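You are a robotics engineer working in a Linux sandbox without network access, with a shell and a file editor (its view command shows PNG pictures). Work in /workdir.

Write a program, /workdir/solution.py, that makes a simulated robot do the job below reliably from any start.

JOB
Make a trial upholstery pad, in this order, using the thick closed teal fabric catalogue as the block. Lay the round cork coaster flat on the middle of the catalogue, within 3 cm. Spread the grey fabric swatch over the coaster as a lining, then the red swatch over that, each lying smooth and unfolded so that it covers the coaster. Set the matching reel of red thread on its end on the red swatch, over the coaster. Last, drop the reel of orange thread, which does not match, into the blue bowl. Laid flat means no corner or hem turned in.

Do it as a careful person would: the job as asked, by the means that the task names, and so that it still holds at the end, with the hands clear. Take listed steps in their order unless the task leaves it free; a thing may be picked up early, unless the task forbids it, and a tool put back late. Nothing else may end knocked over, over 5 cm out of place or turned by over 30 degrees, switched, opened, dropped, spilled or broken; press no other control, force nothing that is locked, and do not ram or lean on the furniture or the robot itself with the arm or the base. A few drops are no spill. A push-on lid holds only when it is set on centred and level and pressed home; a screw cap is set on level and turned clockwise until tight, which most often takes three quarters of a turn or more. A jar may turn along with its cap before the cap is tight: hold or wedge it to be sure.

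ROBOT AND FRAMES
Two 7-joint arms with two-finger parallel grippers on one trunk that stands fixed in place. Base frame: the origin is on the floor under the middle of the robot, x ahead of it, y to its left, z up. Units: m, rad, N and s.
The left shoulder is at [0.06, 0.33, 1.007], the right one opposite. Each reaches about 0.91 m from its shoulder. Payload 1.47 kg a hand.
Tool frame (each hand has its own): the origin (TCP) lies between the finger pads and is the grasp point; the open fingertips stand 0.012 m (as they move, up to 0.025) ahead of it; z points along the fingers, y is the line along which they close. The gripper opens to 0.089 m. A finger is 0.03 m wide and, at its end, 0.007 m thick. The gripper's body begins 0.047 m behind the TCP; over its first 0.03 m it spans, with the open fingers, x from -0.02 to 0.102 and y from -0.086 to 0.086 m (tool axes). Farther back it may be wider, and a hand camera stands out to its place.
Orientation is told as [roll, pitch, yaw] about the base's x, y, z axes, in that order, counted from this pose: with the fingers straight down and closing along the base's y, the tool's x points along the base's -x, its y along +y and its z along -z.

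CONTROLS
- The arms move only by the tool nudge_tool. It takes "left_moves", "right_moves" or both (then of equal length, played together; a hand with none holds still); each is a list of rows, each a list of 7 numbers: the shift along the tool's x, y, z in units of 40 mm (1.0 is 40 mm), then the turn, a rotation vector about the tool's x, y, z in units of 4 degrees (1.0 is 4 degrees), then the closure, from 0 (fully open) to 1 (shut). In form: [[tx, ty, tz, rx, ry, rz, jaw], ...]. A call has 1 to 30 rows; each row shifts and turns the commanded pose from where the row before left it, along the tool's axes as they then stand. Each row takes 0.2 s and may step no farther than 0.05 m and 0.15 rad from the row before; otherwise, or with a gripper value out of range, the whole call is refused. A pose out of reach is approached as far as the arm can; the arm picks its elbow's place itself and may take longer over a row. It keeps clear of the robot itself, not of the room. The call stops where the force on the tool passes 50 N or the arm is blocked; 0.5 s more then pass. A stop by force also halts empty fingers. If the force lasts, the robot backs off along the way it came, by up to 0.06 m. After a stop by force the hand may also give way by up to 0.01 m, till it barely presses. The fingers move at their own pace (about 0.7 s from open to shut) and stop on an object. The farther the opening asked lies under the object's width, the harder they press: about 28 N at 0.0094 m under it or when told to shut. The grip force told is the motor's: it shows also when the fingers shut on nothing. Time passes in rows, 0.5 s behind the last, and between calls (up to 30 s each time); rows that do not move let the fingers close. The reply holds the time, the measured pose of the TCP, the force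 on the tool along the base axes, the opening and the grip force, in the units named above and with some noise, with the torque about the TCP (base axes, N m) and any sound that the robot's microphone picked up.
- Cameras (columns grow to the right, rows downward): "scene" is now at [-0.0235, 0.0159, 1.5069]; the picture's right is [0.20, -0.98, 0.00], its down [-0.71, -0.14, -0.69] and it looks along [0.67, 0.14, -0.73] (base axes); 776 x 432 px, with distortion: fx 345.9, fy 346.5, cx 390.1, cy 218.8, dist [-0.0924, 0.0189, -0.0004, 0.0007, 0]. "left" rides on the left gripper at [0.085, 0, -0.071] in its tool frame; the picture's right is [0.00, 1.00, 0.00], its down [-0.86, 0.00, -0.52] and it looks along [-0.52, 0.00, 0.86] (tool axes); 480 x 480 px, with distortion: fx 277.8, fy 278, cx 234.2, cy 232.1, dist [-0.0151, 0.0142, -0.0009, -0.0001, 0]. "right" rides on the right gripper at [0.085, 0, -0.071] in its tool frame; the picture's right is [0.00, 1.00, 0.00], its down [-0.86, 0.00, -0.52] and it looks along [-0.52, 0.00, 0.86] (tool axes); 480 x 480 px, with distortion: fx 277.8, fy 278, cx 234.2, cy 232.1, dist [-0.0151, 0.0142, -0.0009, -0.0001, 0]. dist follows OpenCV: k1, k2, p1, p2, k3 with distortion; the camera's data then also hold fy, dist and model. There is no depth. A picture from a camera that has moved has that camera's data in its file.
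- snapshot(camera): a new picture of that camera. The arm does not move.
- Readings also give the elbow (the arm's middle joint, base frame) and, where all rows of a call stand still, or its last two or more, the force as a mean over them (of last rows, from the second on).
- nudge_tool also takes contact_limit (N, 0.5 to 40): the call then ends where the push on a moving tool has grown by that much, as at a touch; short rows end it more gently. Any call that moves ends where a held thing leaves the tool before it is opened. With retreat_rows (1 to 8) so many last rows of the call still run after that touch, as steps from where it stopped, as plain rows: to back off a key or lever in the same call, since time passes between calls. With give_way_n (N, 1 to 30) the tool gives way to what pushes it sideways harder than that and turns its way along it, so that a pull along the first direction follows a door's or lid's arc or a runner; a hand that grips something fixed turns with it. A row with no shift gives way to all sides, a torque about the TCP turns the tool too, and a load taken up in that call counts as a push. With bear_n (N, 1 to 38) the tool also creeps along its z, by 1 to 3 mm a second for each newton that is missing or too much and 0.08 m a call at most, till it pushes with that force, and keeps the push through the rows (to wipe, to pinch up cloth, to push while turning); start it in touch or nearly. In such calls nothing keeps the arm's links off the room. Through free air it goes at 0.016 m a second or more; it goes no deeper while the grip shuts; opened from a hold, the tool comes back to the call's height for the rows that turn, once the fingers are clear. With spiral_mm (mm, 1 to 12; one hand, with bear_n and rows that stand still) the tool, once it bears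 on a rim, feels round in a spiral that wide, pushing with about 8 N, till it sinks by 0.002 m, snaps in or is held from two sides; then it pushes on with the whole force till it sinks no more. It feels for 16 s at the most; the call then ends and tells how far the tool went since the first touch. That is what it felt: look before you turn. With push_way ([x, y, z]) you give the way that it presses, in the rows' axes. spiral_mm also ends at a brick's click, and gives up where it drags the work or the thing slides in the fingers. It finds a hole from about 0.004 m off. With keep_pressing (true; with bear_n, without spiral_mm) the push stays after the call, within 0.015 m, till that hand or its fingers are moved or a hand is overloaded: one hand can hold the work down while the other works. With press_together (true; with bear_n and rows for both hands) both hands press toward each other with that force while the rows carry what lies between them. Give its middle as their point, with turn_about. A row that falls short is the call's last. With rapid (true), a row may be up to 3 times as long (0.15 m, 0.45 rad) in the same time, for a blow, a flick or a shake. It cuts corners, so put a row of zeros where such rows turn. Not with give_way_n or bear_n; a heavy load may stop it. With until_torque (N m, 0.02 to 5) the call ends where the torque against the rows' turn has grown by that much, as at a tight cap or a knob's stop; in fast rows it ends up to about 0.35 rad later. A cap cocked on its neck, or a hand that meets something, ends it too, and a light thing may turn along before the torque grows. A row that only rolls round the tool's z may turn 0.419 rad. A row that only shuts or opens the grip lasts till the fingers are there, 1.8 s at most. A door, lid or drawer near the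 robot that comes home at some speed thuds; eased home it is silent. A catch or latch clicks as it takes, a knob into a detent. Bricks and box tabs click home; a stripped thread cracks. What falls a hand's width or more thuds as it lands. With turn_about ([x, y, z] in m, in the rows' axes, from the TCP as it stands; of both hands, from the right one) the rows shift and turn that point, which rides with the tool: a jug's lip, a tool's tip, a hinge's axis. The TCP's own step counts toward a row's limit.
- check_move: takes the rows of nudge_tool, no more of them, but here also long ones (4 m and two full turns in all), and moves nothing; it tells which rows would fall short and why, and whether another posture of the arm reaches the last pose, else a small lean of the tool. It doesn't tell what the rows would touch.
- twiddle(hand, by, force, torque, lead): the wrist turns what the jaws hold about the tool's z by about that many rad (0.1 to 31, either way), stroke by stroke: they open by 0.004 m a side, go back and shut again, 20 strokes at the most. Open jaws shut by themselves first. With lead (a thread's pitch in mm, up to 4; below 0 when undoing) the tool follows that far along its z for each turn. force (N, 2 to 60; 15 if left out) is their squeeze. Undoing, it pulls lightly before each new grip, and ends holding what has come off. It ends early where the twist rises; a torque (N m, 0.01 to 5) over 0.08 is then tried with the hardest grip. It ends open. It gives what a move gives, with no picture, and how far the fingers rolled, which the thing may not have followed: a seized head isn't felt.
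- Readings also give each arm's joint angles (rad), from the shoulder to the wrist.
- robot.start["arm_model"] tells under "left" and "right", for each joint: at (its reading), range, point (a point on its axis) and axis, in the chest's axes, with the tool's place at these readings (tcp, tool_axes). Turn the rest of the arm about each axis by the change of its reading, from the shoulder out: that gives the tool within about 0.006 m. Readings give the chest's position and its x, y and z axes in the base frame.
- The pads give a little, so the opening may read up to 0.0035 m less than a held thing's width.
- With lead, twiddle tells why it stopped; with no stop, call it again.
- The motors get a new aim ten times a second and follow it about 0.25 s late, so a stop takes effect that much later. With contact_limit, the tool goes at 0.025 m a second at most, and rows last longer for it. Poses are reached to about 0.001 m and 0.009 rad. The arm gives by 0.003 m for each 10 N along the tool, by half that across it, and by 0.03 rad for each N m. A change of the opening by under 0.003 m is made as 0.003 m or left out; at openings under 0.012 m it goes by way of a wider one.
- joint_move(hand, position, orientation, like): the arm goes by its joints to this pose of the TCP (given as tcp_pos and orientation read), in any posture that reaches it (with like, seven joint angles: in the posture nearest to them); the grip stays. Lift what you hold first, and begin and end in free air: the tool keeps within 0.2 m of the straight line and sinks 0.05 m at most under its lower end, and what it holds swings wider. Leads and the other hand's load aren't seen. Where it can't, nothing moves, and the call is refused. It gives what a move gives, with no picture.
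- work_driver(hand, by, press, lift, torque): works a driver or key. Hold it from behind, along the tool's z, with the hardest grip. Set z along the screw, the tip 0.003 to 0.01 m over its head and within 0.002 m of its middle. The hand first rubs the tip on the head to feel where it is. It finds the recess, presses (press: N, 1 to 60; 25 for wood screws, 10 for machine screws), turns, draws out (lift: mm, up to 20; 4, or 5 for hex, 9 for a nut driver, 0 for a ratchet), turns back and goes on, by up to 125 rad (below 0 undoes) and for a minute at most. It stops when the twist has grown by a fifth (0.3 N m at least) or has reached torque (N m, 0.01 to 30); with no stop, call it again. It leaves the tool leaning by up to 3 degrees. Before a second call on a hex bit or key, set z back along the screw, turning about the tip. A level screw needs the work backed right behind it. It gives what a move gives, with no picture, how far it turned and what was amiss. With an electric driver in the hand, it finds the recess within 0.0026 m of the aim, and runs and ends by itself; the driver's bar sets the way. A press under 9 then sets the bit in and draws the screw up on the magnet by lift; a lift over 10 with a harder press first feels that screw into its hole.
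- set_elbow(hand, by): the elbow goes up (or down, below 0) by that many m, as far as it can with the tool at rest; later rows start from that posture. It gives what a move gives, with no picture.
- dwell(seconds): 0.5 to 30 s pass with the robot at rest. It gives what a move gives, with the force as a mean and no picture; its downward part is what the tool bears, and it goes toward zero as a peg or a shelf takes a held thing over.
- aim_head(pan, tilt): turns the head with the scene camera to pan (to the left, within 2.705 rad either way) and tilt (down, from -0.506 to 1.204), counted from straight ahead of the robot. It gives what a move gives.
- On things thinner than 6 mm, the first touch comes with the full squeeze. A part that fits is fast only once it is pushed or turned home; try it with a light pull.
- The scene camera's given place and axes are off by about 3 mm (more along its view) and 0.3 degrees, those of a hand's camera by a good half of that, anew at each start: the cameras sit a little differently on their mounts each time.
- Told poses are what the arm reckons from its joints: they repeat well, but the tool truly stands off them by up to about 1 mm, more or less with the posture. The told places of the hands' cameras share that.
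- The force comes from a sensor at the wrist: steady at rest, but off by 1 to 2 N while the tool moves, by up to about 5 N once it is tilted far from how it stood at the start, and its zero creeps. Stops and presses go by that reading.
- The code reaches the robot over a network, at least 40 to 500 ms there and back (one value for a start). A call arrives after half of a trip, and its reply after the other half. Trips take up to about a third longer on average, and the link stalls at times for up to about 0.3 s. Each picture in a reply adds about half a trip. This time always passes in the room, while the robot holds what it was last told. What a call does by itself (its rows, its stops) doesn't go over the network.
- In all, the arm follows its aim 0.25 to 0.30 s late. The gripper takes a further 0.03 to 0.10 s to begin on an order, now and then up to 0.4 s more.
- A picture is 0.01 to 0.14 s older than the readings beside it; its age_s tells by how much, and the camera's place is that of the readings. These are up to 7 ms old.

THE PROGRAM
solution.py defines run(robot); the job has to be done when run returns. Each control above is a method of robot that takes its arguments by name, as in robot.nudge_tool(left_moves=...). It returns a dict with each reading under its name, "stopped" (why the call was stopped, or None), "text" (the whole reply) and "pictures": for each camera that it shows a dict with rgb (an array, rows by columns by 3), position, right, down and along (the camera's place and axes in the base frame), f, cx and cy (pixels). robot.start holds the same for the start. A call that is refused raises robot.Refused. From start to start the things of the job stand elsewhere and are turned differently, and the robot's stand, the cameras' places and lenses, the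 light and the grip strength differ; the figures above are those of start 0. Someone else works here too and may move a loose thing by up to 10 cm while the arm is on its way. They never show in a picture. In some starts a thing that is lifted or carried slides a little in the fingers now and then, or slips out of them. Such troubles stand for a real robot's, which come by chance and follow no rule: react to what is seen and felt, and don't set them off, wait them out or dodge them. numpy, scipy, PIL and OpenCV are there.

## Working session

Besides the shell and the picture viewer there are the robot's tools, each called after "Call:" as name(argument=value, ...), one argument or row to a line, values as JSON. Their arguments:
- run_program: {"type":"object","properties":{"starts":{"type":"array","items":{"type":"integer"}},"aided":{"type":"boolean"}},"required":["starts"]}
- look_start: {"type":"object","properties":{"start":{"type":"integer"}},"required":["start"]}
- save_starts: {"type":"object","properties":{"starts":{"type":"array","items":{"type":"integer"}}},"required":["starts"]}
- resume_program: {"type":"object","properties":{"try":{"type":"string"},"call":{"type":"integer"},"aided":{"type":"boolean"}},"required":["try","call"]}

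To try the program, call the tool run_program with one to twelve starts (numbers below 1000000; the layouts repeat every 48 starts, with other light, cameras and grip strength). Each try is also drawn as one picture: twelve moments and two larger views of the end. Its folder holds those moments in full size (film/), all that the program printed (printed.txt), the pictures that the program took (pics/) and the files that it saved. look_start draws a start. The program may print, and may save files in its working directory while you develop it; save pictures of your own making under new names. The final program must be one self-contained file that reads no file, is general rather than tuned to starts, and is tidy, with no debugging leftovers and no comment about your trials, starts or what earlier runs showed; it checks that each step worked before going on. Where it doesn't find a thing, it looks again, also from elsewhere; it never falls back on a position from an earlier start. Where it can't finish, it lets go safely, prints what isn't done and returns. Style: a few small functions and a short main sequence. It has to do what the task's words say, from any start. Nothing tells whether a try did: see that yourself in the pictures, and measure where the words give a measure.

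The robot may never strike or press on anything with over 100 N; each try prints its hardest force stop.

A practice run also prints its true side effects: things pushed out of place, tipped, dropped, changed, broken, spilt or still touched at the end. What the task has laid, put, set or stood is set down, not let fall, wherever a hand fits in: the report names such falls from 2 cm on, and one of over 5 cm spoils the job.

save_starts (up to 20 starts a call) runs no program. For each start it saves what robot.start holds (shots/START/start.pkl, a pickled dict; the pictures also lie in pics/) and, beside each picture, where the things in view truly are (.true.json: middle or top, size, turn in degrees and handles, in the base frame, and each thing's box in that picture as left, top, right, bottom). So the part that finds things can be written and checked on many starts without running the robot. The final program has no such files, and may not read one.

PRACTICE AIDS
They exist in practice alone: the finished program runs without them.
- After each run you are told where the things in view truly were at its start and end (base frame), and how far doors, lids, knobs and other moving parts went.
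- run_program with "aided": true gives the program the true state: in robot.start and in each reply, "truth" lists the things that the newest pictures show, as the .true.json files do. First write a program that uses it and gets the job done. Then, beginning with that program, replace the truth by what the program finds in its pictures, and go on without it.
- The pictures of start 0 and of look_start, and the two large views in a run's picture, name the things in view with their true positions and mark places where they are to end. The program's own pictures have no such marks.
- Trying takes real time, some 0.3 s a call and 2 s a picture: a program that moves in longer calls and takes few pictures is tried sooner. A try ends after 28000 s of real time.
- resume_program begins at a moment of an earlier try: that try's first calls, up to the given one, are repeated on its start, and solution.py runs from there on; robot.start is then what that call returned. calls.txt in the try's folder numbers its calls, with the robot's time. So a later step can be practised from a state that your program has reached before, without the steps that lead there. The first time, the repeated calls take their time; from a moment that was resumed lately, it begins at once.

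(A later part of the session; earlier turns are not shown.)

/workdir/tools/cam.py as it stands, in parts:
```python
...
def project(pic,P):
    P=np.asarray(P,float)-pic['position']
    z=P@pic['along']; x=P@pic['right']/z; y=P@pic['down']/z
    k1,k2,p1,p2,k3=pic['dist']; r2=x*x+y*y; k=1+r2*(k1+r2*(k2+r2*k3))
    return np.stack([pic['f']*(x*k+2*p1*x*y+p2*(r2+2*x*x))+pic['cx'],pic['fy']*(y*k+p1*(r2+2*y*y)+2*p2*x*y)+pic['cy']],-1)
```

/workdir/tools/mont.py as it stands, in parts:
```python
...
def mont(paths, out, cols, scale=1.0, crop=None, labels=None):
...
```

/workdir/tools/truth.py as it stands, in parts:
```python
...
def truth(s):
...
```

```bash
cd /workdir && cat dev/lib.py dev/e5.py dev/e8.py
```

```text
import numpy as np, cv2, time
from scipy.spatial.transform import Rotation as Rot
np.set_printoptions(precision=4, suppress=True, linewidth=160)
DOWN = np.diag([-1.0, 1.0, -1.0])
UP = np.array([0, 0, 1.0])
OPEN = 0.0888

def rotm(v): return Rot.from_rotvec(v).as_matrix()
def from_rpy(rpy): return Rot.from_euler('xyz', rpy).as_matrix() @ DOWN
def to_rpy(R): return Rot.from_matrix(R @ DOWN).as_euler('xyz')
def aim(az, lean=0.0, spin=0.0):
    """camera side (tool x) toward azimuth az, fingers leaning that way by lean"""
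    return rotm([0, 0, az]) @ rotm([0, -lean, 0]) @ rotm([0, 0, np.pi + spin]) @ DOWN
def jaw(w): return float(np.clip(1 - w / OPEN, 0, 1))

class Arm:
    def __init__(s, bot, side):
        s.bot, s.side = bot, side
        s.shoulder = np.array([0.06, 0.33 if side == 'left' else -0.33, 1.007])
        s.jaw = jaw(bot.r[side + '_width'])
    @property
    def p(s): return np.array(s.bot.r[s.side + '_tcp_pos'])
    @property
    def R(s): return from_rpy(s.bot.r[s.side + '_orientation'])
    @property
    def q(s): return np.array(s.bot.r[s.side + '_joint angles'])
    @property
    def width(s): return s.bot.r[s.side + '_width']
    @property
    def force(s): return np.array(s.bot.r[s.side + '_contact_force'])
    def az(s, p): return np.arctan2(p[1] - s.shoulder[1], p[0] - s.shoulder[0])
    def rows(s, way, step=0.04, turn=0.12, start=None):
        p0, R0 = start or (s.p, s.R)
        out = []
        j0 = s.jaw
        for w in way:
            p1, R1 = np.array(w[0], float), w[1]
            j1 = w[2] if len(w) > 2 else j0
            rv = Rot.from_matrix(R0.T @ R1).as_rotvec()
            n = max(1, int(np.ceil(max(np.linalg.norm(p1 - p0) / step, np.linalg.norm(rv) / turn))))
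            for i in range(n):
                Ri = R0 @ rotm(rv * i / n)
                out.append([*(Ri.T @ (p1 - p0) / n / 0.04), *(np.degrees(rv / n) / 4), j0 + (j1 - j0) * (i + 1) / n])
            p0, R0, j0 = p1, R1, j1
        return [[float(x) for x in r] for r in out]
    def send(s, rows, **kw):
        for i in range(0, len(rows), 30):
            r = s.bot.call('nudge_tool', **{s.side + '_moves': rows[i:i + 30]}, **kw)
            s.jaw = rows[i:i + 30][-1][6]
            if r['stopped']: break
        return r
    def go(s, p, R=None, step=0.04, turn=0.12, **kw):
        return s.send(s.rows([(p, s.R if R is None else R)], step, turn), **kw)
    def grip(s, j, n=1, **kw):
        return s.send([[0, 0, 0, 0, 0, 0, float(j)]] * n, **kw)
    def joint(s, p, R, like=None):
        kw = {} if like is None else {'like': [float(x) for x in like]}
        return s.bot.call('joint_move', hand=s.side, position=[float(x) for x in p], orientation=[float(x) for x in to_rpy(R)], **kw)
    def show(s, tag=''):
        r = s.bot.r
        print(f"{tag:14s} t={r['t']:.1f} p={s.p} rpy={np.array(r[s.side+'_orientation'])} F={s.force} w={s.width} g={r[s.side+'_gripper_force']} stop={r['stopped']}")

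class Bot:
    def __init__(s, robot):
        s.robot = robot
        s.r = dict(robot.start)
        s.left, s.right = Arm(s, 'left'), Arm(s, 'right')
    def call(s, name, **kw):
        r = getattr(s.robot, name)(**kw)
        s.r.update(r)
        extra = [l for l in r['text'].split('\n') if not l.startswith(('t:', 'left_', 'right_', 'chest', 'head pan', 'taken', 'left joints', 'right joints')) and 'changed by as much' not in l]
        if extra: print('   NOTE', name, extra)
        return r
    def snap(s, cam):
        r = s.call('snapshot', camera=cam)
        return r['pictures'][cam]
    def truth(s, name):
        return [t for t in s.r['truth'] if t['name'] == name and 'centre' in t]

CAM = np.array([0.085, 0, -0.071])
def cam_pose(target, az, elev, dist):
    """tool pose whose camera looks at target from dist, looking toward azimuth az, elev below the horizon"""
    lean = np.pi / 2 - elev + np.radians(31.2)
    R = aim(az, lean)
    d = np.array([np.cos(az) * np.cos(elev), np.sin(az) * np.cos(elev), -np.sin(elev)])
    return np.array(target) - d * dist - R @ CAM, R
def tip_ext(w): return float(np.interp(w, [0, .02, .04, .06, .08, .0888], [.0244, .0254, .0243, .0214, .0158, .0124]))
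def tcp_for_tip(point, R, w):
    """TCP so that the lowest fingertip edge's middle is at point"""
    sx = -0.015 * np.sign(R[2, 0]) if abs(R[2, 0]) > 0.02 else 0
    return np.array(point) - R @ [sx, 0, tip_ext(w)]
def swatches(b):
    return [t for t in b.r['truth'] if t['name'] == 'fabric swatch']
def pr_sw(b, near):
    s = swatches(b)
    if not s: print('  none'); return
    t = min(s, key=lambda t: np.linalg.norm(np.array(t['centre'][:2]) - near[:2]))
    print('   SW', t['centre'], t['own_corners'], 'top', t['top_z'], 'open', t['lies_open'])
    return t

def vec(az): return np.array([np.cos(az), np.sin(az), 0])
def fl(v): return [float(x) for x in v]

def pr_sw(b, near, n=1):
    for t in sorted(swatches(b), key=lambda t: np.linalg.norm(np.array(t['centre'][:2]) - near[:2]))[:n]:
        if np.linalg.norm(np.array(t['centre'][:2]) - near[:2]) < 0.1:
            print('   SW', t['centre'], t['own_corners'], 'top', t['top_z'], 'open', t['lies_open'])
def vec(az): return np.array([np.cos(az), np.sin(az), 0])
def scoop_pose(rim, az, beta, w, e, spin):
    """TCP so that the lower pad carries the point rim at e from its tip"""
    R = aim(az, np.pi / 2 - beta, spin)
    up = R[:, 1] * np.sign(R[2, 1])
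    return rim + up * w / 2 - R[:, 2] * (tip_ext(w) - e), R
def run(robot):
    b = Bot(robot); L = b.left; Rr = b.right
    T = 0.75; yL = 0.51
    c = np.array([0.641, 0.383, T]); goal = np.array([0.56, yL - 0.016, T])
    az = np.arctan2(*(goal - c)[1::-1]); u = vec(az)
    print('az', np.degrees(az))
    R = aim(az - np.pi); w = 0.07
    L.grip(jaw(w))
    h = np.array([0, 0, tip_ext(w) + 0.0015]); d = np.sqrt(0.05**2 - (w / 2)**2) + 0.015
    L.go(c - u * (d + 0.01) + h + [0, 0, 0.08], R); L.show('over'); print(L.q)
    L.go(c - u * (d + 0.01) + h, R, step=0.02); L.show('down')
    L.go(goal - u * d + h, R, step=0.008); L.show('pushed')
    b.snap('left'); print(b.truth('coaster'))
    L.go(L.p - u * 0.005 + [0, 0, 0.1], R)
    b.snap('left'); c = np.array(b.truth('coaster')[0]['centre']); c[2] = T
    Rr.go(Rr.p, aim(np.radians(90)))
    p, Rc = cam_pose([0.56, 0.3, 0.80], np.radians(80), np.radians(30), 0.5)
    Rr.go(p, Rc); Rr.show('cam')
    az = np.radians(-80); u = vec(az); beta = np.radians(38); w = 0.04; e = 0.02; spin = -np.pi / 2
    rim = c - 0.05 * u
    p, R = scoop_pose(rim + [0, 0, -0.006], az, beta, w, e, spin)
    print('tool x', R[:, 0])
    rows = L.rows([(p - u * 0.05 + [0, 0, 0.08], R)])
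    r = robot.check_move(left_moves=rows); print({k: v for k, v in r.items() if k != 'pictures'})
    L.grip(jaw(w))
    L.go(p - u * 0.05 + [0, 0, 0.08], R); L.show('pre'); print(L.q, b.r['left_elbow'])
    L.go(p - u * 0.05, R, step=0.02); L.show('pre')
    b.snap('left')
    L.go(p, R, step=0.01, contact_limit=4); L.show('under')
    b.snap('left'); print(b.truth('coaster')); b.snap('scene')
    far = c + 0.05 * u
    way = []
    for a in np.radians([0, 10, 20, 30, 38]):
        way.append(scoop_pose(far - 0.1 * (u * np.cos(a) - UP * np.sin(a)), az, beta, w, e, spin))
    L.send(L.rows(way, step=0.006)); L.show('tilted')
    b.snap('left'); print(b.truth('coaster')); b.snap('right')
    rim = far - 0.1 * (u * np.cos(beta) - UP * np.sin(beta))
    way = [(*scoop_pose(rim, az, beta, ww, e, spin), jaw(ww)) for ww in np.linspace(w, 0.006, 8)[1:]]
    L.send(L.rows(way) + [[0, 0, 0, 0, 0, 0, 1.0]] * 2); L.show('closed')
    b.snap('left'); print(b.truth('coaster'))
    L.go(L.p + [0, 0, 0.04], R, step=0.01); L.show('lifted')
    g = np.array([0.591, 0.1, 0.778]); az = np.radians(-50); u = vec(az)
    far = g + 0.05 * u
    rim = far - 0.1 * (u * np.cos(beta) - UP * np.sin(beta))
    L.go(*scoop_pose(rim + [0, 0, 0.02], az, beta, 0.006, e, spin), step=0.02); L.show('over')
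    b.snap('left'); print(b.truth('coaster')); b.snap('right')
    L.go(*scoop_pose(rim + [0, 0, 0.002], az, beta, 0.006, e, spin), step=0.004, contact_limit=2); L.show('down')
    way = [(*scoop_pose(rim, az, beta, ww, e, spin), jaw(ww)) for ww in [0.015, 0.025, 0.035, 0.045, 0.055]]
    w = 0.055
    for a in np.radians([30, 24, 18, 14]):
        way.append((*scoop_pose(far - 0.1 * (u * np.cos(a) - UP * np.sin(a)), az, beta, w, e, spin), jaw(w)))
    L.send(L.rows(way, step=0.006)); L.show('lowered')
    b.snap('left'); print(b.truth('coaster')); b.snap('right')
    L.go(L.p - u * 0.03, step=0.004); L.show('out')
    b.snap('left'); print(b.truth('coaster')); b.snap('right')
    L.go(L.p - u * 0.03 + [0, 0, 0.08])
def cloth(b, A, O, c, g, lean, w, off, az=0.0):
    R = aim(az, np.radians(lean)); down = fl(R.T @ [0, 0, -1])
    side = vec(az + np.pi / 2) * np.sign(off); off = abs(off)
    c = c + side * off
    A.grip(jaw(w))
    A.go(tcp_for_tip(c + [0, 0, 0.10], R, w), R)
    A.go(tcp_for_tip(c + [0, 0, 0.008], R, w), R)
    A.go(tcp_for_tip(c + [0, 0, -0.01], R, w), R, step=0.002, contact_limit=2)
    A.send([[0, 0, 0, 0, 0, 0, jaw(w)]] * 3 + [[0, 0, 0, 0, 0, 0, 1.0]] * 4, bear_n=4, push_way=down); A.show('pinch')
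    b.snap(A.side); pr_sw(b, A.p, 2)
    A.go(A.p + [0, 0, 0.15] - side * 0.05, R, step=0.02); A.show('lift')
    b.snap(A.side); pr_sw(b, A.p, 2)
    Lf = 0.065 + off
    path = [(-0.065 + 0.0, Lf + 0.015), (-0.065 + 0.02, Lf - 0.01), (-0.065 + Lf * 0.5, Lf * 0.7), (-0.065 + Lf * 0.75, Lf * 0.45), (-0.065 + Lf * 0.9, Lf * 0.22), (off - 0.008, 0.006)]
    for i, (s, h) in enumerate(path):
        A.go(tcp_for_tip(g + side * s + [0, 0, h], R, 0), R, step=0.01 if i else 0.02)
        if i in (0, 2, 4, 5): b.snap(A.side); pr_sw(b, A.p, 2)
    b.snap(A.side)
    A.send([[0, 0, 0, 0, 0, 0, jaw(x)] for x in (0.013, 0.02, 0.03, 0.04)])
    b.snap(A.side); pr_sw(b, A.p, 2)
    A.go(A.p + [0, 0, 0.1] - side * off, R, step=0.02)
    A.grip(0)
    b.snap(A.side); pr_sw(b, A.p, 2)

def run(robot):
    b = Bot(robot); L = b.left; Rr = b.right
    g = np.array([0.594, 0.092, 0.784])
    Rr.joint([0.5, -0.25, 1.0], aim(0.2, 0.4), [0.2, 0, 0, 2.0, 0, 1.0, 0]); Rr.show('ready'); print(Rr.q)
    L.go([0.5, 0.45, 1.0], aim(0, 0.4))
    cloth(b, Rr, L, np.array([0.796, -0.071, 0.751]), g + [0, 0, 0.001], 35, 0.025, -0.04)
    b.call('dwell', seconds=10); b.snap('right'); pr_sw(b, np.array([0.59,0.09]), 2)
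    R = aim(0, np.radians(35)); down = fl(R.T @ [0, 0, -1])
    Rr.grip(1.0)
    p = g + [0, -0.04, 0]
    Rr.go(tcp_for_tip(p + [0, 0, 0.015], R, 0), R)
    Rr.go(tcp_for_tip(p - [0, 0, 0.015], R, 0), R, step=0.003, contact_limit=4); Rr.show('pat')
    Rr.go(Rr.p + [0, 0.04, 0.1], R); Rr.grip(0); b.snap('right'); pr_sw(b, np.array([0.59,0.09]), 2)
```

```bash
cd /workdir && cat > tools/data.py <<'E'
import pickle, cv2, numpy as np, glob
STARTS=[5,15,13,10,33,21,44,23,28,17,19,35]
def load(s):
    log,T=pickle.load(open(f'/workdir/runs/014_start{s}/data.pkl','rb'))
    out=[]
    for tag,p,tr,w in log:
        p=dict(p); p['rgb']=cv2.imdecode(p['rgb'],1)
        for k in ('position','right','down','along'): p[k]=np.array(p[k])
        out.append((tag,p,tr,w))
    return out,T
E
python3 -c "
import sys; sys.path.insert(0,'tools')
from data import *; from mont import mont
log,T=load(5)
print({k:(v if k!='rgb' else v.shape) for k,v in log[1][1].items()})
print(T)
print(log[2][2])
ims=[];lab=[]
for s in (5,15,13):
    log,T=load(s)
    for tag,p,tr,w in log[1:]:
        ims.append(p['rgb'][:,:,::-1]); lab.append(f'{s} {tag}')
mont(ims,'view/coll1.jpg',8,0.5,labels=lab)
"
```

```text
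{'position': array([0.5521, 0.4323, 1.0503]), 'right': array([ 0.2027, -0.9792, -0.003 ]), 'down': array([-0.9617, -0.1997,  0.1882]), 'along': array([-0.185 , -0.0352, -0.9821]), 'f': 277.8, 'cx': 234.2, 'cy': 232.1, 'fy': 278.0, 'dist': array([-0.0151,  0.0142, -0.0009, -0.0001,  0.    ]), 'model': 'radial', 'age_s': 0.044, 'rgb': (480, 480, 3)}
{'coaster': array([0.643, 0.293, 0.753]), 'book': array([ 0.581, -0.08 ,  0.764]), 'bowl': array([ 0.558, -0.515,  0.793]), 'red': array([ 0.846, -0.121,  0.751]), 'grey': array([0.846, 0.039, 0.751]), 'reels': [array([ 0.746, -0.205,  0.771]), array([ 0.64 , -0.358,  0.771])], 'a': np.float64(0.0)}
[{'name': 'coaster', 'centre': [0.643, 0.293, 0.753], 'size': [0.1, 0.1, 0.006], 'yaw': -49.0, 'tilt': 0, 'foot_top_z': [0.75, 0.756]}, {'name': 'fabric catalogue', 'centre': [0.581, -0.08, 0.764], 'size': [0.22, 0.173, 0.028], 'yaw': -64.0, 'tilt': 0, 'foot_top_z': [0.75, 0.778]}, {'name': 'fabric swatch', 'centre': [0.846, 0.039, 0.751], 'corners': [[0.912, -0.024, 0.751], [0.908, 0.105, 0.751], [0.779, 0.103, 0.751], [0.783, -0.026, 0.751]], 'top_z': 0.752, 'own_corners': [[0.779, 0.103, 0.751], [0.783, -0.026, 0.751], [0.912, -0.024, 0.751], [0.908, 0.105, 0.751]], 'lies_open': 1.0}, {'name': 'coaster', 'top': [0.643, 0.293, 0.756], 'size': [0.08, 0.08], 'yaw': -49.0}, {'name': 'fabric swatch', 'centre': [0.846, -0.121, 0.751], 'corners': [[0.913, -0.06, 0.751], [0.784, -0.053, 0.752], [0.778, -0.182, 0.751], [0.907, -0.189, 0.751]], 'top_z': 0.752, 'own_corners': [[0.784, -0.053, 0.752], [0.778, -0.182, 0.751], [0.907, -0.189, 0.751], [0.913, -0.06, 0.751]], 'lies_open': 1.0}, {'name': 'thread spool', 'centre': [0.746, -0.205, 0.771], 'size': [0.028, 0.028, 0.043], 'yaw': -121.0, 'tilt': 0, 'foot_top_z': [0.75, 0.793]}, {'name':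 'thread spool', 'centre': [0.64, -0.358, 0.771], 'size': [0.028, 0.028, 0.043], 'yaw': 117.0, 'tilt': 0, 'foot_top_z': [0.75, 0.793]}, {'name': 'slop bowl', 'centre': [0.558, -0.515, 0.793], 'size': [0.13, 0.127, 0.085], 'yaw': 97.0, 'tilt': 0, 'foot_top_z': [0.75, 0.835]}, {'name': 'fabric swatch', 'centre': [0.846, 0.359, 0.751], 'corners': [[0.913, 0.297, 0.751], [0.907, 0.426, 0.751], [0.778, 0.422, 0.751], [0.784, 0.292, 0.751]], 'top_z': 0.752, 'own_corners': [[0.778, 0.422, 0.751], [0.784, 0.292, 0.751], [0.913, 0.297, 0.751], [0.907, 0.426, 0.751]], 'lies_open': 1.0}, {'name': 'fabric swatch', 'centre': [0.846, 0.199, 0.751], 'corners': [[0.915, 0.258, 0.752], [0.786, 0.27, 0.751], [0.776, 0.14, 0.751], [0.905, 0.129, 0.751]], 'top_z': 0.752, 'own_corners': [[0.786, 0.27, 0.751], [0.776, 0.14, 0.751], [0.905, 0.129, 0.751], [0.915, 0.258, 0.752]], 'lies_open': 1.0}, {'name': 'fabric catalogue cover', 'centre': [0.584, -0.078, 0.776], 'handles': [[0.657, -0.043, 0.776]], 'moves': 'turns', 'axis': [0.43, -0.9, 0.0], 'pivot': [0.508, -0.115, 0.776], 'now': -0.0, 'shut_open': [0.0, 178.0]}, {'name': 'lint roller', 'centre': [0.963, 0.303, 0.776], 'size': [0.218, 0.034, 0.034], 'yaw': -90.0, 'tilt': 6, 'foot_top_z': [0.757, 0.794]}, {'name': 'sticky lint roll', 'centre': [0.963, 0.25, 0.776], 'moves': 'turns', 'axis': [0.0, -1.0, 0.0], 'pivot': [0.963, 0.25, 0.776], 'now': -0.0, 'shut_open': [0.0, 360.0]}, {'name': 'sewing drawer', 'centre': [0.72, -0.003, 0.637], 'handles': [[0.502, -0.003, 0.66]], 'moves': 'slides', 'axis': [-1.0, 0.0, 0.0], 'now': 0.0, 'shut_open': [0.0, 0.32]}]
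```

View /workdir/view/coll1.jpg

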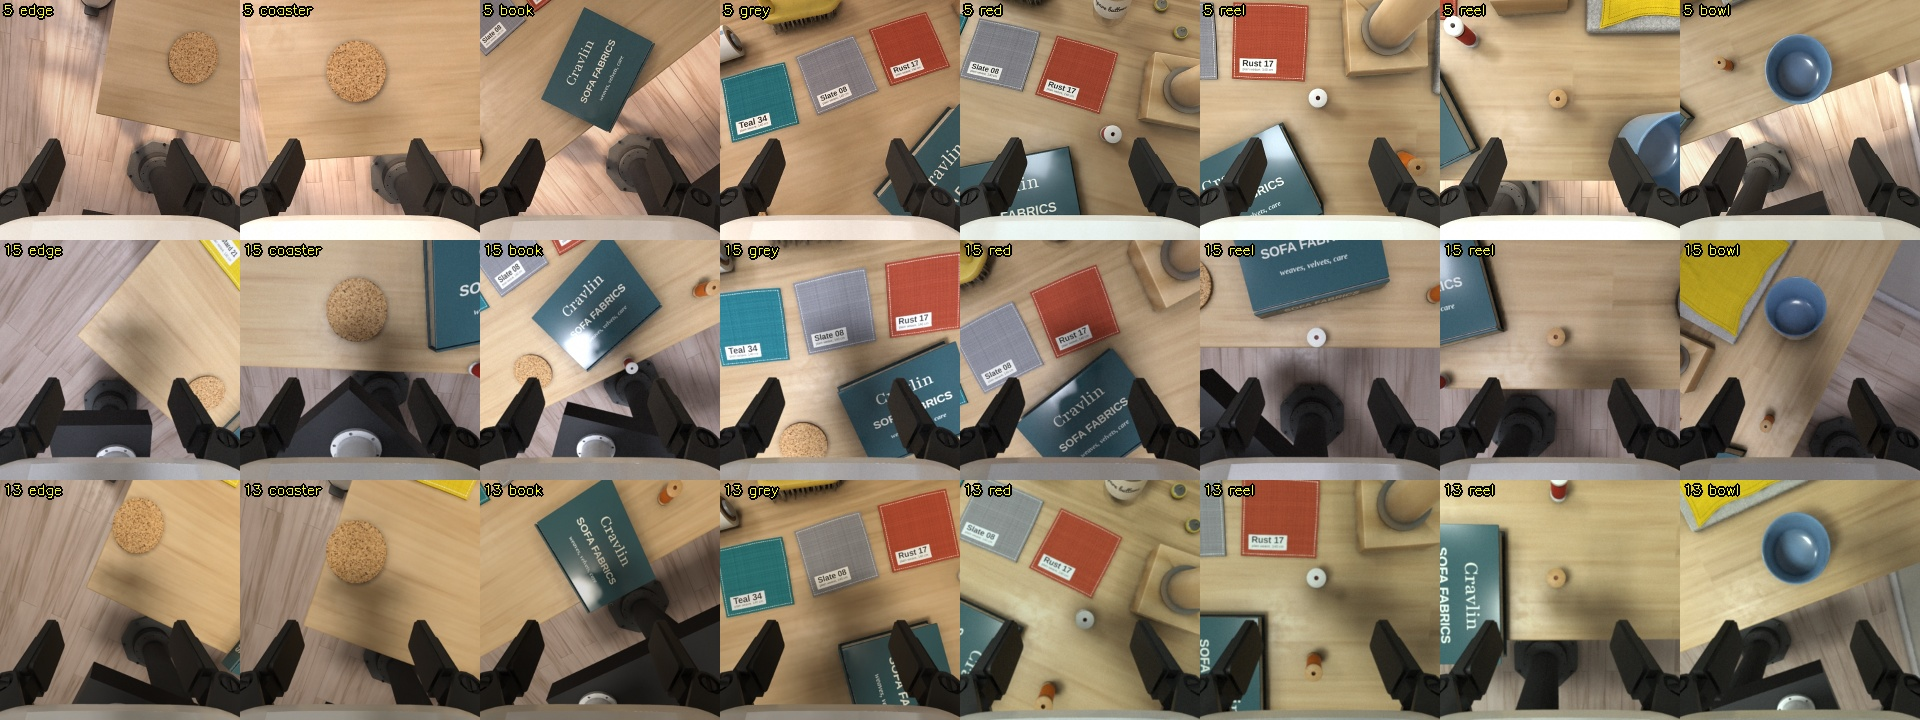

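```bash
cd /workdir && python3 -c "
import sys; sys.path.insert(0,'tools')
from data import *; from mont import mont
ims=[];lab=[]
for s in STARTS:
    log,T=load(s)
    ims.append(log[0][1]['rgb'][:,:,::-1]); lab.append(f'{s}')
mont(ims,'view/coll2.jpg',3,0.85,labels=lab)
"
```

```text
(no output)
```

View /workdir/view/coll2.jpg

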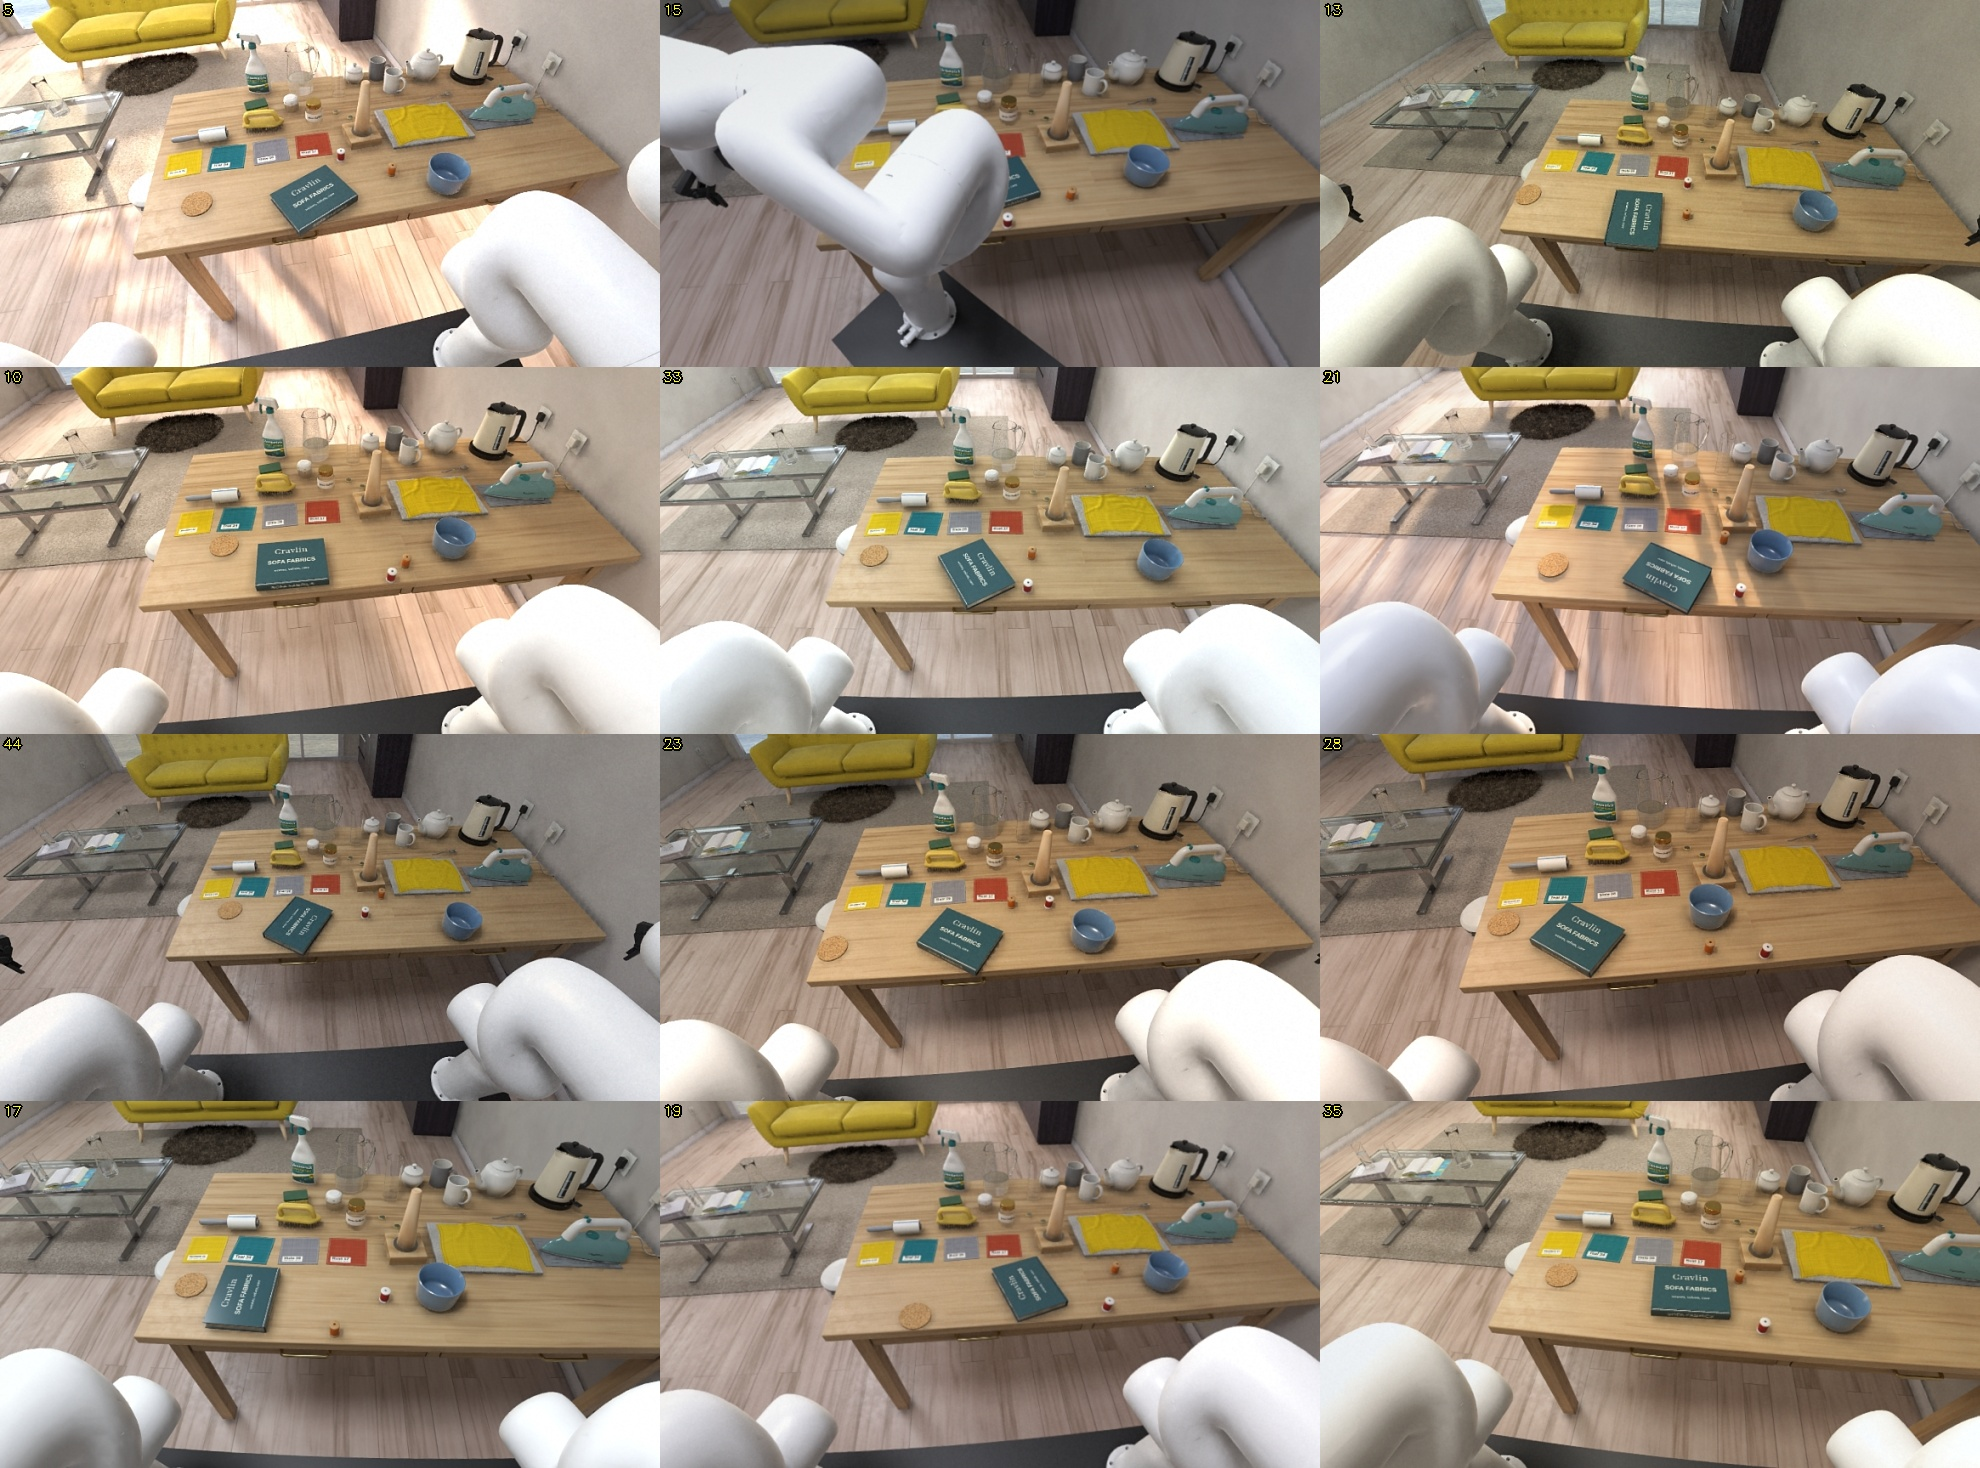

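```bash
cd /workdir && cat > tools/stats2.py <<'E'
import sys; sys.path.insert(0,'tools')
from data import *; from cam import project
np.set_printoptions(precision=2,suppress=True,linewidth=200)
def feat(rgb):
    l=np.log(rgb.astype(np.float32)+8); return np.dstack([l[...,0]-l[...,1],l[...,2]-l[...,1],l[...,1]])
def samp(p,F,P):
    uv=project(p,P).round().astype(int); h,w=F.shape[:2]
    ok=(uv[:,0]>=0)&(uv[:,0]<w)&(uv[:,1]>=0)&(uv[:,1]<(250 if w==480 else h))
    return F[uv[ok,1],uv[ok,0]]
rng=np.random.default_rng(0)
def disc(c,r,z,r0=0):
    a=rng.uniform(0,6.28,400); q=np.sqrt(rng.uniform(r0**2,r*r,400)); return np.c_[c[0]+q*np.cos(a),c[1]+q*np.sin(a),np.full(400,z)]
res={}
for s in STARTS:
    log,T=load(s); n=np.array([np.cos(T['a']),np.sin(T['a']),0]); t=np.array([-n[1],n[0],0])
    for tag,p,tr,w in log:
        F=feat(cv2.GaussianBlur(p['rgb'],(0,0),1.0))
        P=T['grey']+np.outer(rng.uniform(-0.35,0.1,4000),n)+np.outer(rng.uniform(-0.7,0.41,4000),t); P[:,2]=0.75
        f=samp(p,F,P); f=f[(f[:,0]>0.0)&(f[:,0]<0.45)&(f[:,1]<-0.1)&(f[:,1]>-0.7)]
        if len(f)<20: continue
        wood=np.median(f,0); cam='scene' if tag=='survey' else 'hand'
        res.setdefault(('wood',cam),[]).append(wood)
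        res.setdefault(('woodspread',cam),[]).append(np.percentile(f,95,0)-np.percentile(f,5,0))
        def add(name,P):
            f=samp(p,F,P)
            if len(f)>300: res.setdefault((name,cam),[]).append(np.median(f,0)-wood)
        if s==15 and cam=='scene': continue
        add('coaster',disc(T['coaster'],0.04,0.756)); add('book',disc(T['book'],0.08,0.778)); add('grey',disc(T['grey'],0.055,0.751)); add('red',disc(T['red'],0.055,0.751))
        add('tealsw',disc(T['grey']+0.16*t,0.055,0.751)); add('bowl',disc(T['bowl'],0.055,0.835))
        add('floor',disc(T['grey']+0.47*t-0.25*n,0.04,0.75))
        for r in T['reels']:
            f=samp(p,F,disc(r,0.012,0.793,0.006))
            if len(f)<300: continue
            top=np.median(f,0)-wood; kind='redreel' if top[1]>0.15 else 'orangereel'
            res.setdefault((kind+' top',cam),[]).append(top)
            add(kind+' hole',disc(r,0.002,0.793))
            d=p['position']-r
            if np.hypot(*d[:2])/d[2]>0.45: add(kind+' thread',disc(r+0.004*d/np.hypot(*d[:2]),0.005,0.76))
for k in sorted(res):
    v=np.array(res[k]); print(k,len(v),'min',v.min(0),'med',np.median(v,0),'max',v.max(0))
E
python3 tools/stats2.py
```

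```text
('book', 'hand') 12 min [-0.5   0.24 -0.67] med [-0.45  0.29 -0.54] max [-0.37  0.3  -0.48]
('book', 'scene') 11 min [-0.56  0.27 -0.51] med [-0.5   0.31 -0.44] max [-0.44  0.34 -0.34]
('bowl', 'hand') 12 min [-0.43  0.42 -0.63] med [-0.37  0.44 -0.46] max [-0.33  0.49 -0.3 ]
('bowl', 'scene') 11 min [-0.46  0.48 -0.59] med [-0.42  0.49 -0.46] max [-0.41  0.52 -0.34]
('coaster', 'hand') 22 min [ 0.05 -0.14 -0.3 ] med [ 0.08 -0.1  -0.11] max [ 0.1  -0.09 -0.03]
('coaster', 'scene') 11 min [ 0.07 -0.14 -0.01] med [ 0.07 -0.09  0.03] max [ 0.09 -0.08  0.11]
('floor', 'hand') 16 min [-0.08  0.17 -0.2 ] med [-0.04  0.19 -0.05] max [-0.04  0.24  0.11]
('floor', 'scene') 11 min [-0.06  0.14 -0.1 ] med [-0.04  0.18  0.09] max [-0.01  0.22  0.25]
('grey', 'hand') 25 min [-0.19  0.27 -0.2 ] med [-0.16  0.29 -0.1 ] max [-0.15  0.33  0.01]
('grey', 'scene') 11 min [-0.15  0.29 -0.22] med [-0.15  0.3  -0.11] max [-0.14  0.3  -0.07]
('orangereel hole', 'hand') 22 min [ 0.05 -0.35 -1.14] med [ 0.21 -0.12 -0.7 ] max [ 0.34 -0.01  0.08]
('orangereel hole', 'scene') 12 min [-0.05 -0.19 -0.3 ] med [ 0.1  -0.13 -0.22] max [0.15 0.15 0.11]
('orangereel thread', 'hand') 9 min [ 0.41 -0.76 -0.92] med [ 0.51 -0.57 -0.78] max [ 0.55 -0.43 -0.67]
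('orangereel thread', 'scene') 12 min [ 0.11 -0.68 -0.96] med [ 0.47 -0.48 -0.79] max [ 0.54  0.04 -0.51]
('orangereel top', 'hand') 22 min [ 0.05 -0.15 -0.12] med [ 0.07 -0.09 -0.02] max [ 0.1  -0.05  0.12]
('orangereel top', 'scene') 12 min [-0.02 -0.12 -0.28] med [ 0.08 -0.09 -0.12] max [0.11 0.08 0.03]
('red', 'hand') 30 min [ 0.6  -0.08 -0.75] med [ 0.61 -0.04 -0.67] max [ 0.64 -0.03 -0.38]
('red', 'scene') 11 min [ 0.62 -0.08 -0.75] med [ 0.62 -0.05 -0.73] max [ 0.64 -0.03 -0.59]
('redreel hole', 'hand') 20 min [-0.15  0.18 -1.2 ] med [ 0.07  0.24 -0.47] max [0.34 0.28 0.34]
('redreel hole', 'scene') 10 min [-0.15  0.21  0.03] med [-0.14  0.24  0.17] max [-0.11  0.26  0.36]
('redreel thread', 'hand') 8 min [ 0.24 -0.03 -1.41] med [ 1.03  0.04 -1.29] max [ 1.06  0.12 -0.71]
('redreel thread', 'scene') 10 min [ 0.31  0.02 -1.5 ] med [ 0.88  0.11 -1.38] max [ 0.92  0.16 -0.74]
('redreel top', 'hand') 20 min [-0.16  0.2   0.17] med [-0.15  0.24  0.36] max [-0.13  0.26  0.44]
('redreel top', 'scene') 10 min [-0.13  0.19  0.06] med [-0.12  0.22  0.27] max [-0.08  0.24  0.31]
('tealsw', 'hand') 12 min [-1.08  0.33 -0.32] med [-1.04  0.34 -0.22] max [-1.02  0.38 -0.13]
('tealsw', 'scene') 11 min [-1.06  0.33 -0.37] med [-1.03  0.34 -0.27] max [-1.01  0.34 -0.22]
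('wood', 'hand') 96 min [ 0.08 -0.36  4.76] med [ 0.17 -0.26  5.14] max [ 0.24 -0.17  5.38]
('wood', 'scene') 12 min [ 0.13 -0.36  4.92] med [ 0.16 -0.26  5.07] max [ 0.22 -0.24  5.14]
('woodspread', 'hand') 96 min [0.05 0.06 0.16] med [0.09 0.13 0.51] max [0.22 0.3  0.92]
('woodspread', 'scene') 12 min [0.1  0.15 0.61] med [0.13 0.17 0.69] max [0.16 0.22 0.8 ]
```

```bash
cd /workdir && cat > tools/stats3.py <<'E'
import sys; sys.path.insert(0,'tools')
from data import *; from cam import project, load as loadpic; from truth import truth
np.set_printoptions(precision=2,suppress=True,linewidth=200)
def feat(rgb):
    l=np.log(rgb.astype(np.float32)+8); return np.dstack([l[...,0]-l[...,1],l[...,2]-l[...,1],l[...,1]])
def samp(p,F,P):
    uv=project(p,P).round().astype(int); h,w=F.shape[:2]
    ok=(uv[:,0]>=0)&(uv[:,0]<w)&(uv[:,1]>=0)&(uv[:,1]<(250 if w==480 else h))
    return F[uv[ok,1],uv[ok,0]]
rng=np.random.default_rng(0)
def est(F):
    f=F[::3,::3].reshape(-1,3); f=f[(abs(f[:,0]-0.18)<0.16)&(abs(f[:,1]+0.3)<0.18)&(f[:,2]>4.3)]
    if len(f)<100: return np.array([0.17,-0.27,5.1])
    q=np.percentile(f[:,1],25); return np.median(f[abs(f[:,1]-q)<0.08],0)
pics=[]
for s in STARTS:
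    log,T=load(s); n=np.array([np.cos(T['a']),np.sin(T['a']),0]); t=np.array([-n[1],n[0],0])
    for tag,p,tr,w in log: pics.append((s,tag,p,T['grey'],n,t))
for s in range(48):
    T=truth(s)
    for c in ('scene','left','right'): pics.append((s,'0'+c,loadpic(f'shots/{s}/pics/000_{c}.png'),np.array(T['grey']['centre']),T['n'],T['t']))
E=[];W=[]
for s,tag,p,g,n,t in pics:
    F=feat(cv2.GaussianBlur(p['rgb'],(0,0),1.0))
    P=g+np.outer(rng.uniform(-0.35,0.1,8000),n)+np.outer(rng.uniform(-0.7,0.41,8000),t); P[:,2]=0.75
    f=samp(p,F,P); f=f[(f[:,0]>0.0)&(f[:,0]<0.45)&(f[:,1]<-0.1)&(f[:,1]>-0.7)]
    if len(f)<100: continue
    wood=np.median(f,0); e=est(F)-wood; E.append(e); W.append(wood)
    if abs(e[:2]).max()>0.05: print(s,tag,wood,e)
E=np.array(E); print(len(E),E.mean(0),E.std(0),np.percentile(W,[0,2,50,98,100],axis=0))
E
python3 tools/stats3.py
```

```text
13 bowl [ 0.08 -0.26  5.27] [ 0.02 -0.05 -0.16]
44 bowl [ 0.12 -0.17  5.31] [ 0.01 -0.05 -0.08]
10 0left [ 0.1  -0.24  5.46] [ 0.07 -0.03 -0.11]
35 0left [ 0.18 -0.32  5.27] [-0.03  0.18 -0.13]
39 0left [ 0.16 -0.31  5.4 ] [ 0.07 -0.02 -0.08]
251 [ 0.01 -0.01 -0.05] [0.01 0.02 0.06] [[ 0.08 -0.36  4.77]
 [ 0.1  -0.35  4.87]
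 [ 0.17 -0.27  5.14]
 [ 0.23 -0.18  5.38]
 [ 0.28 -0.17  5.46]]
```

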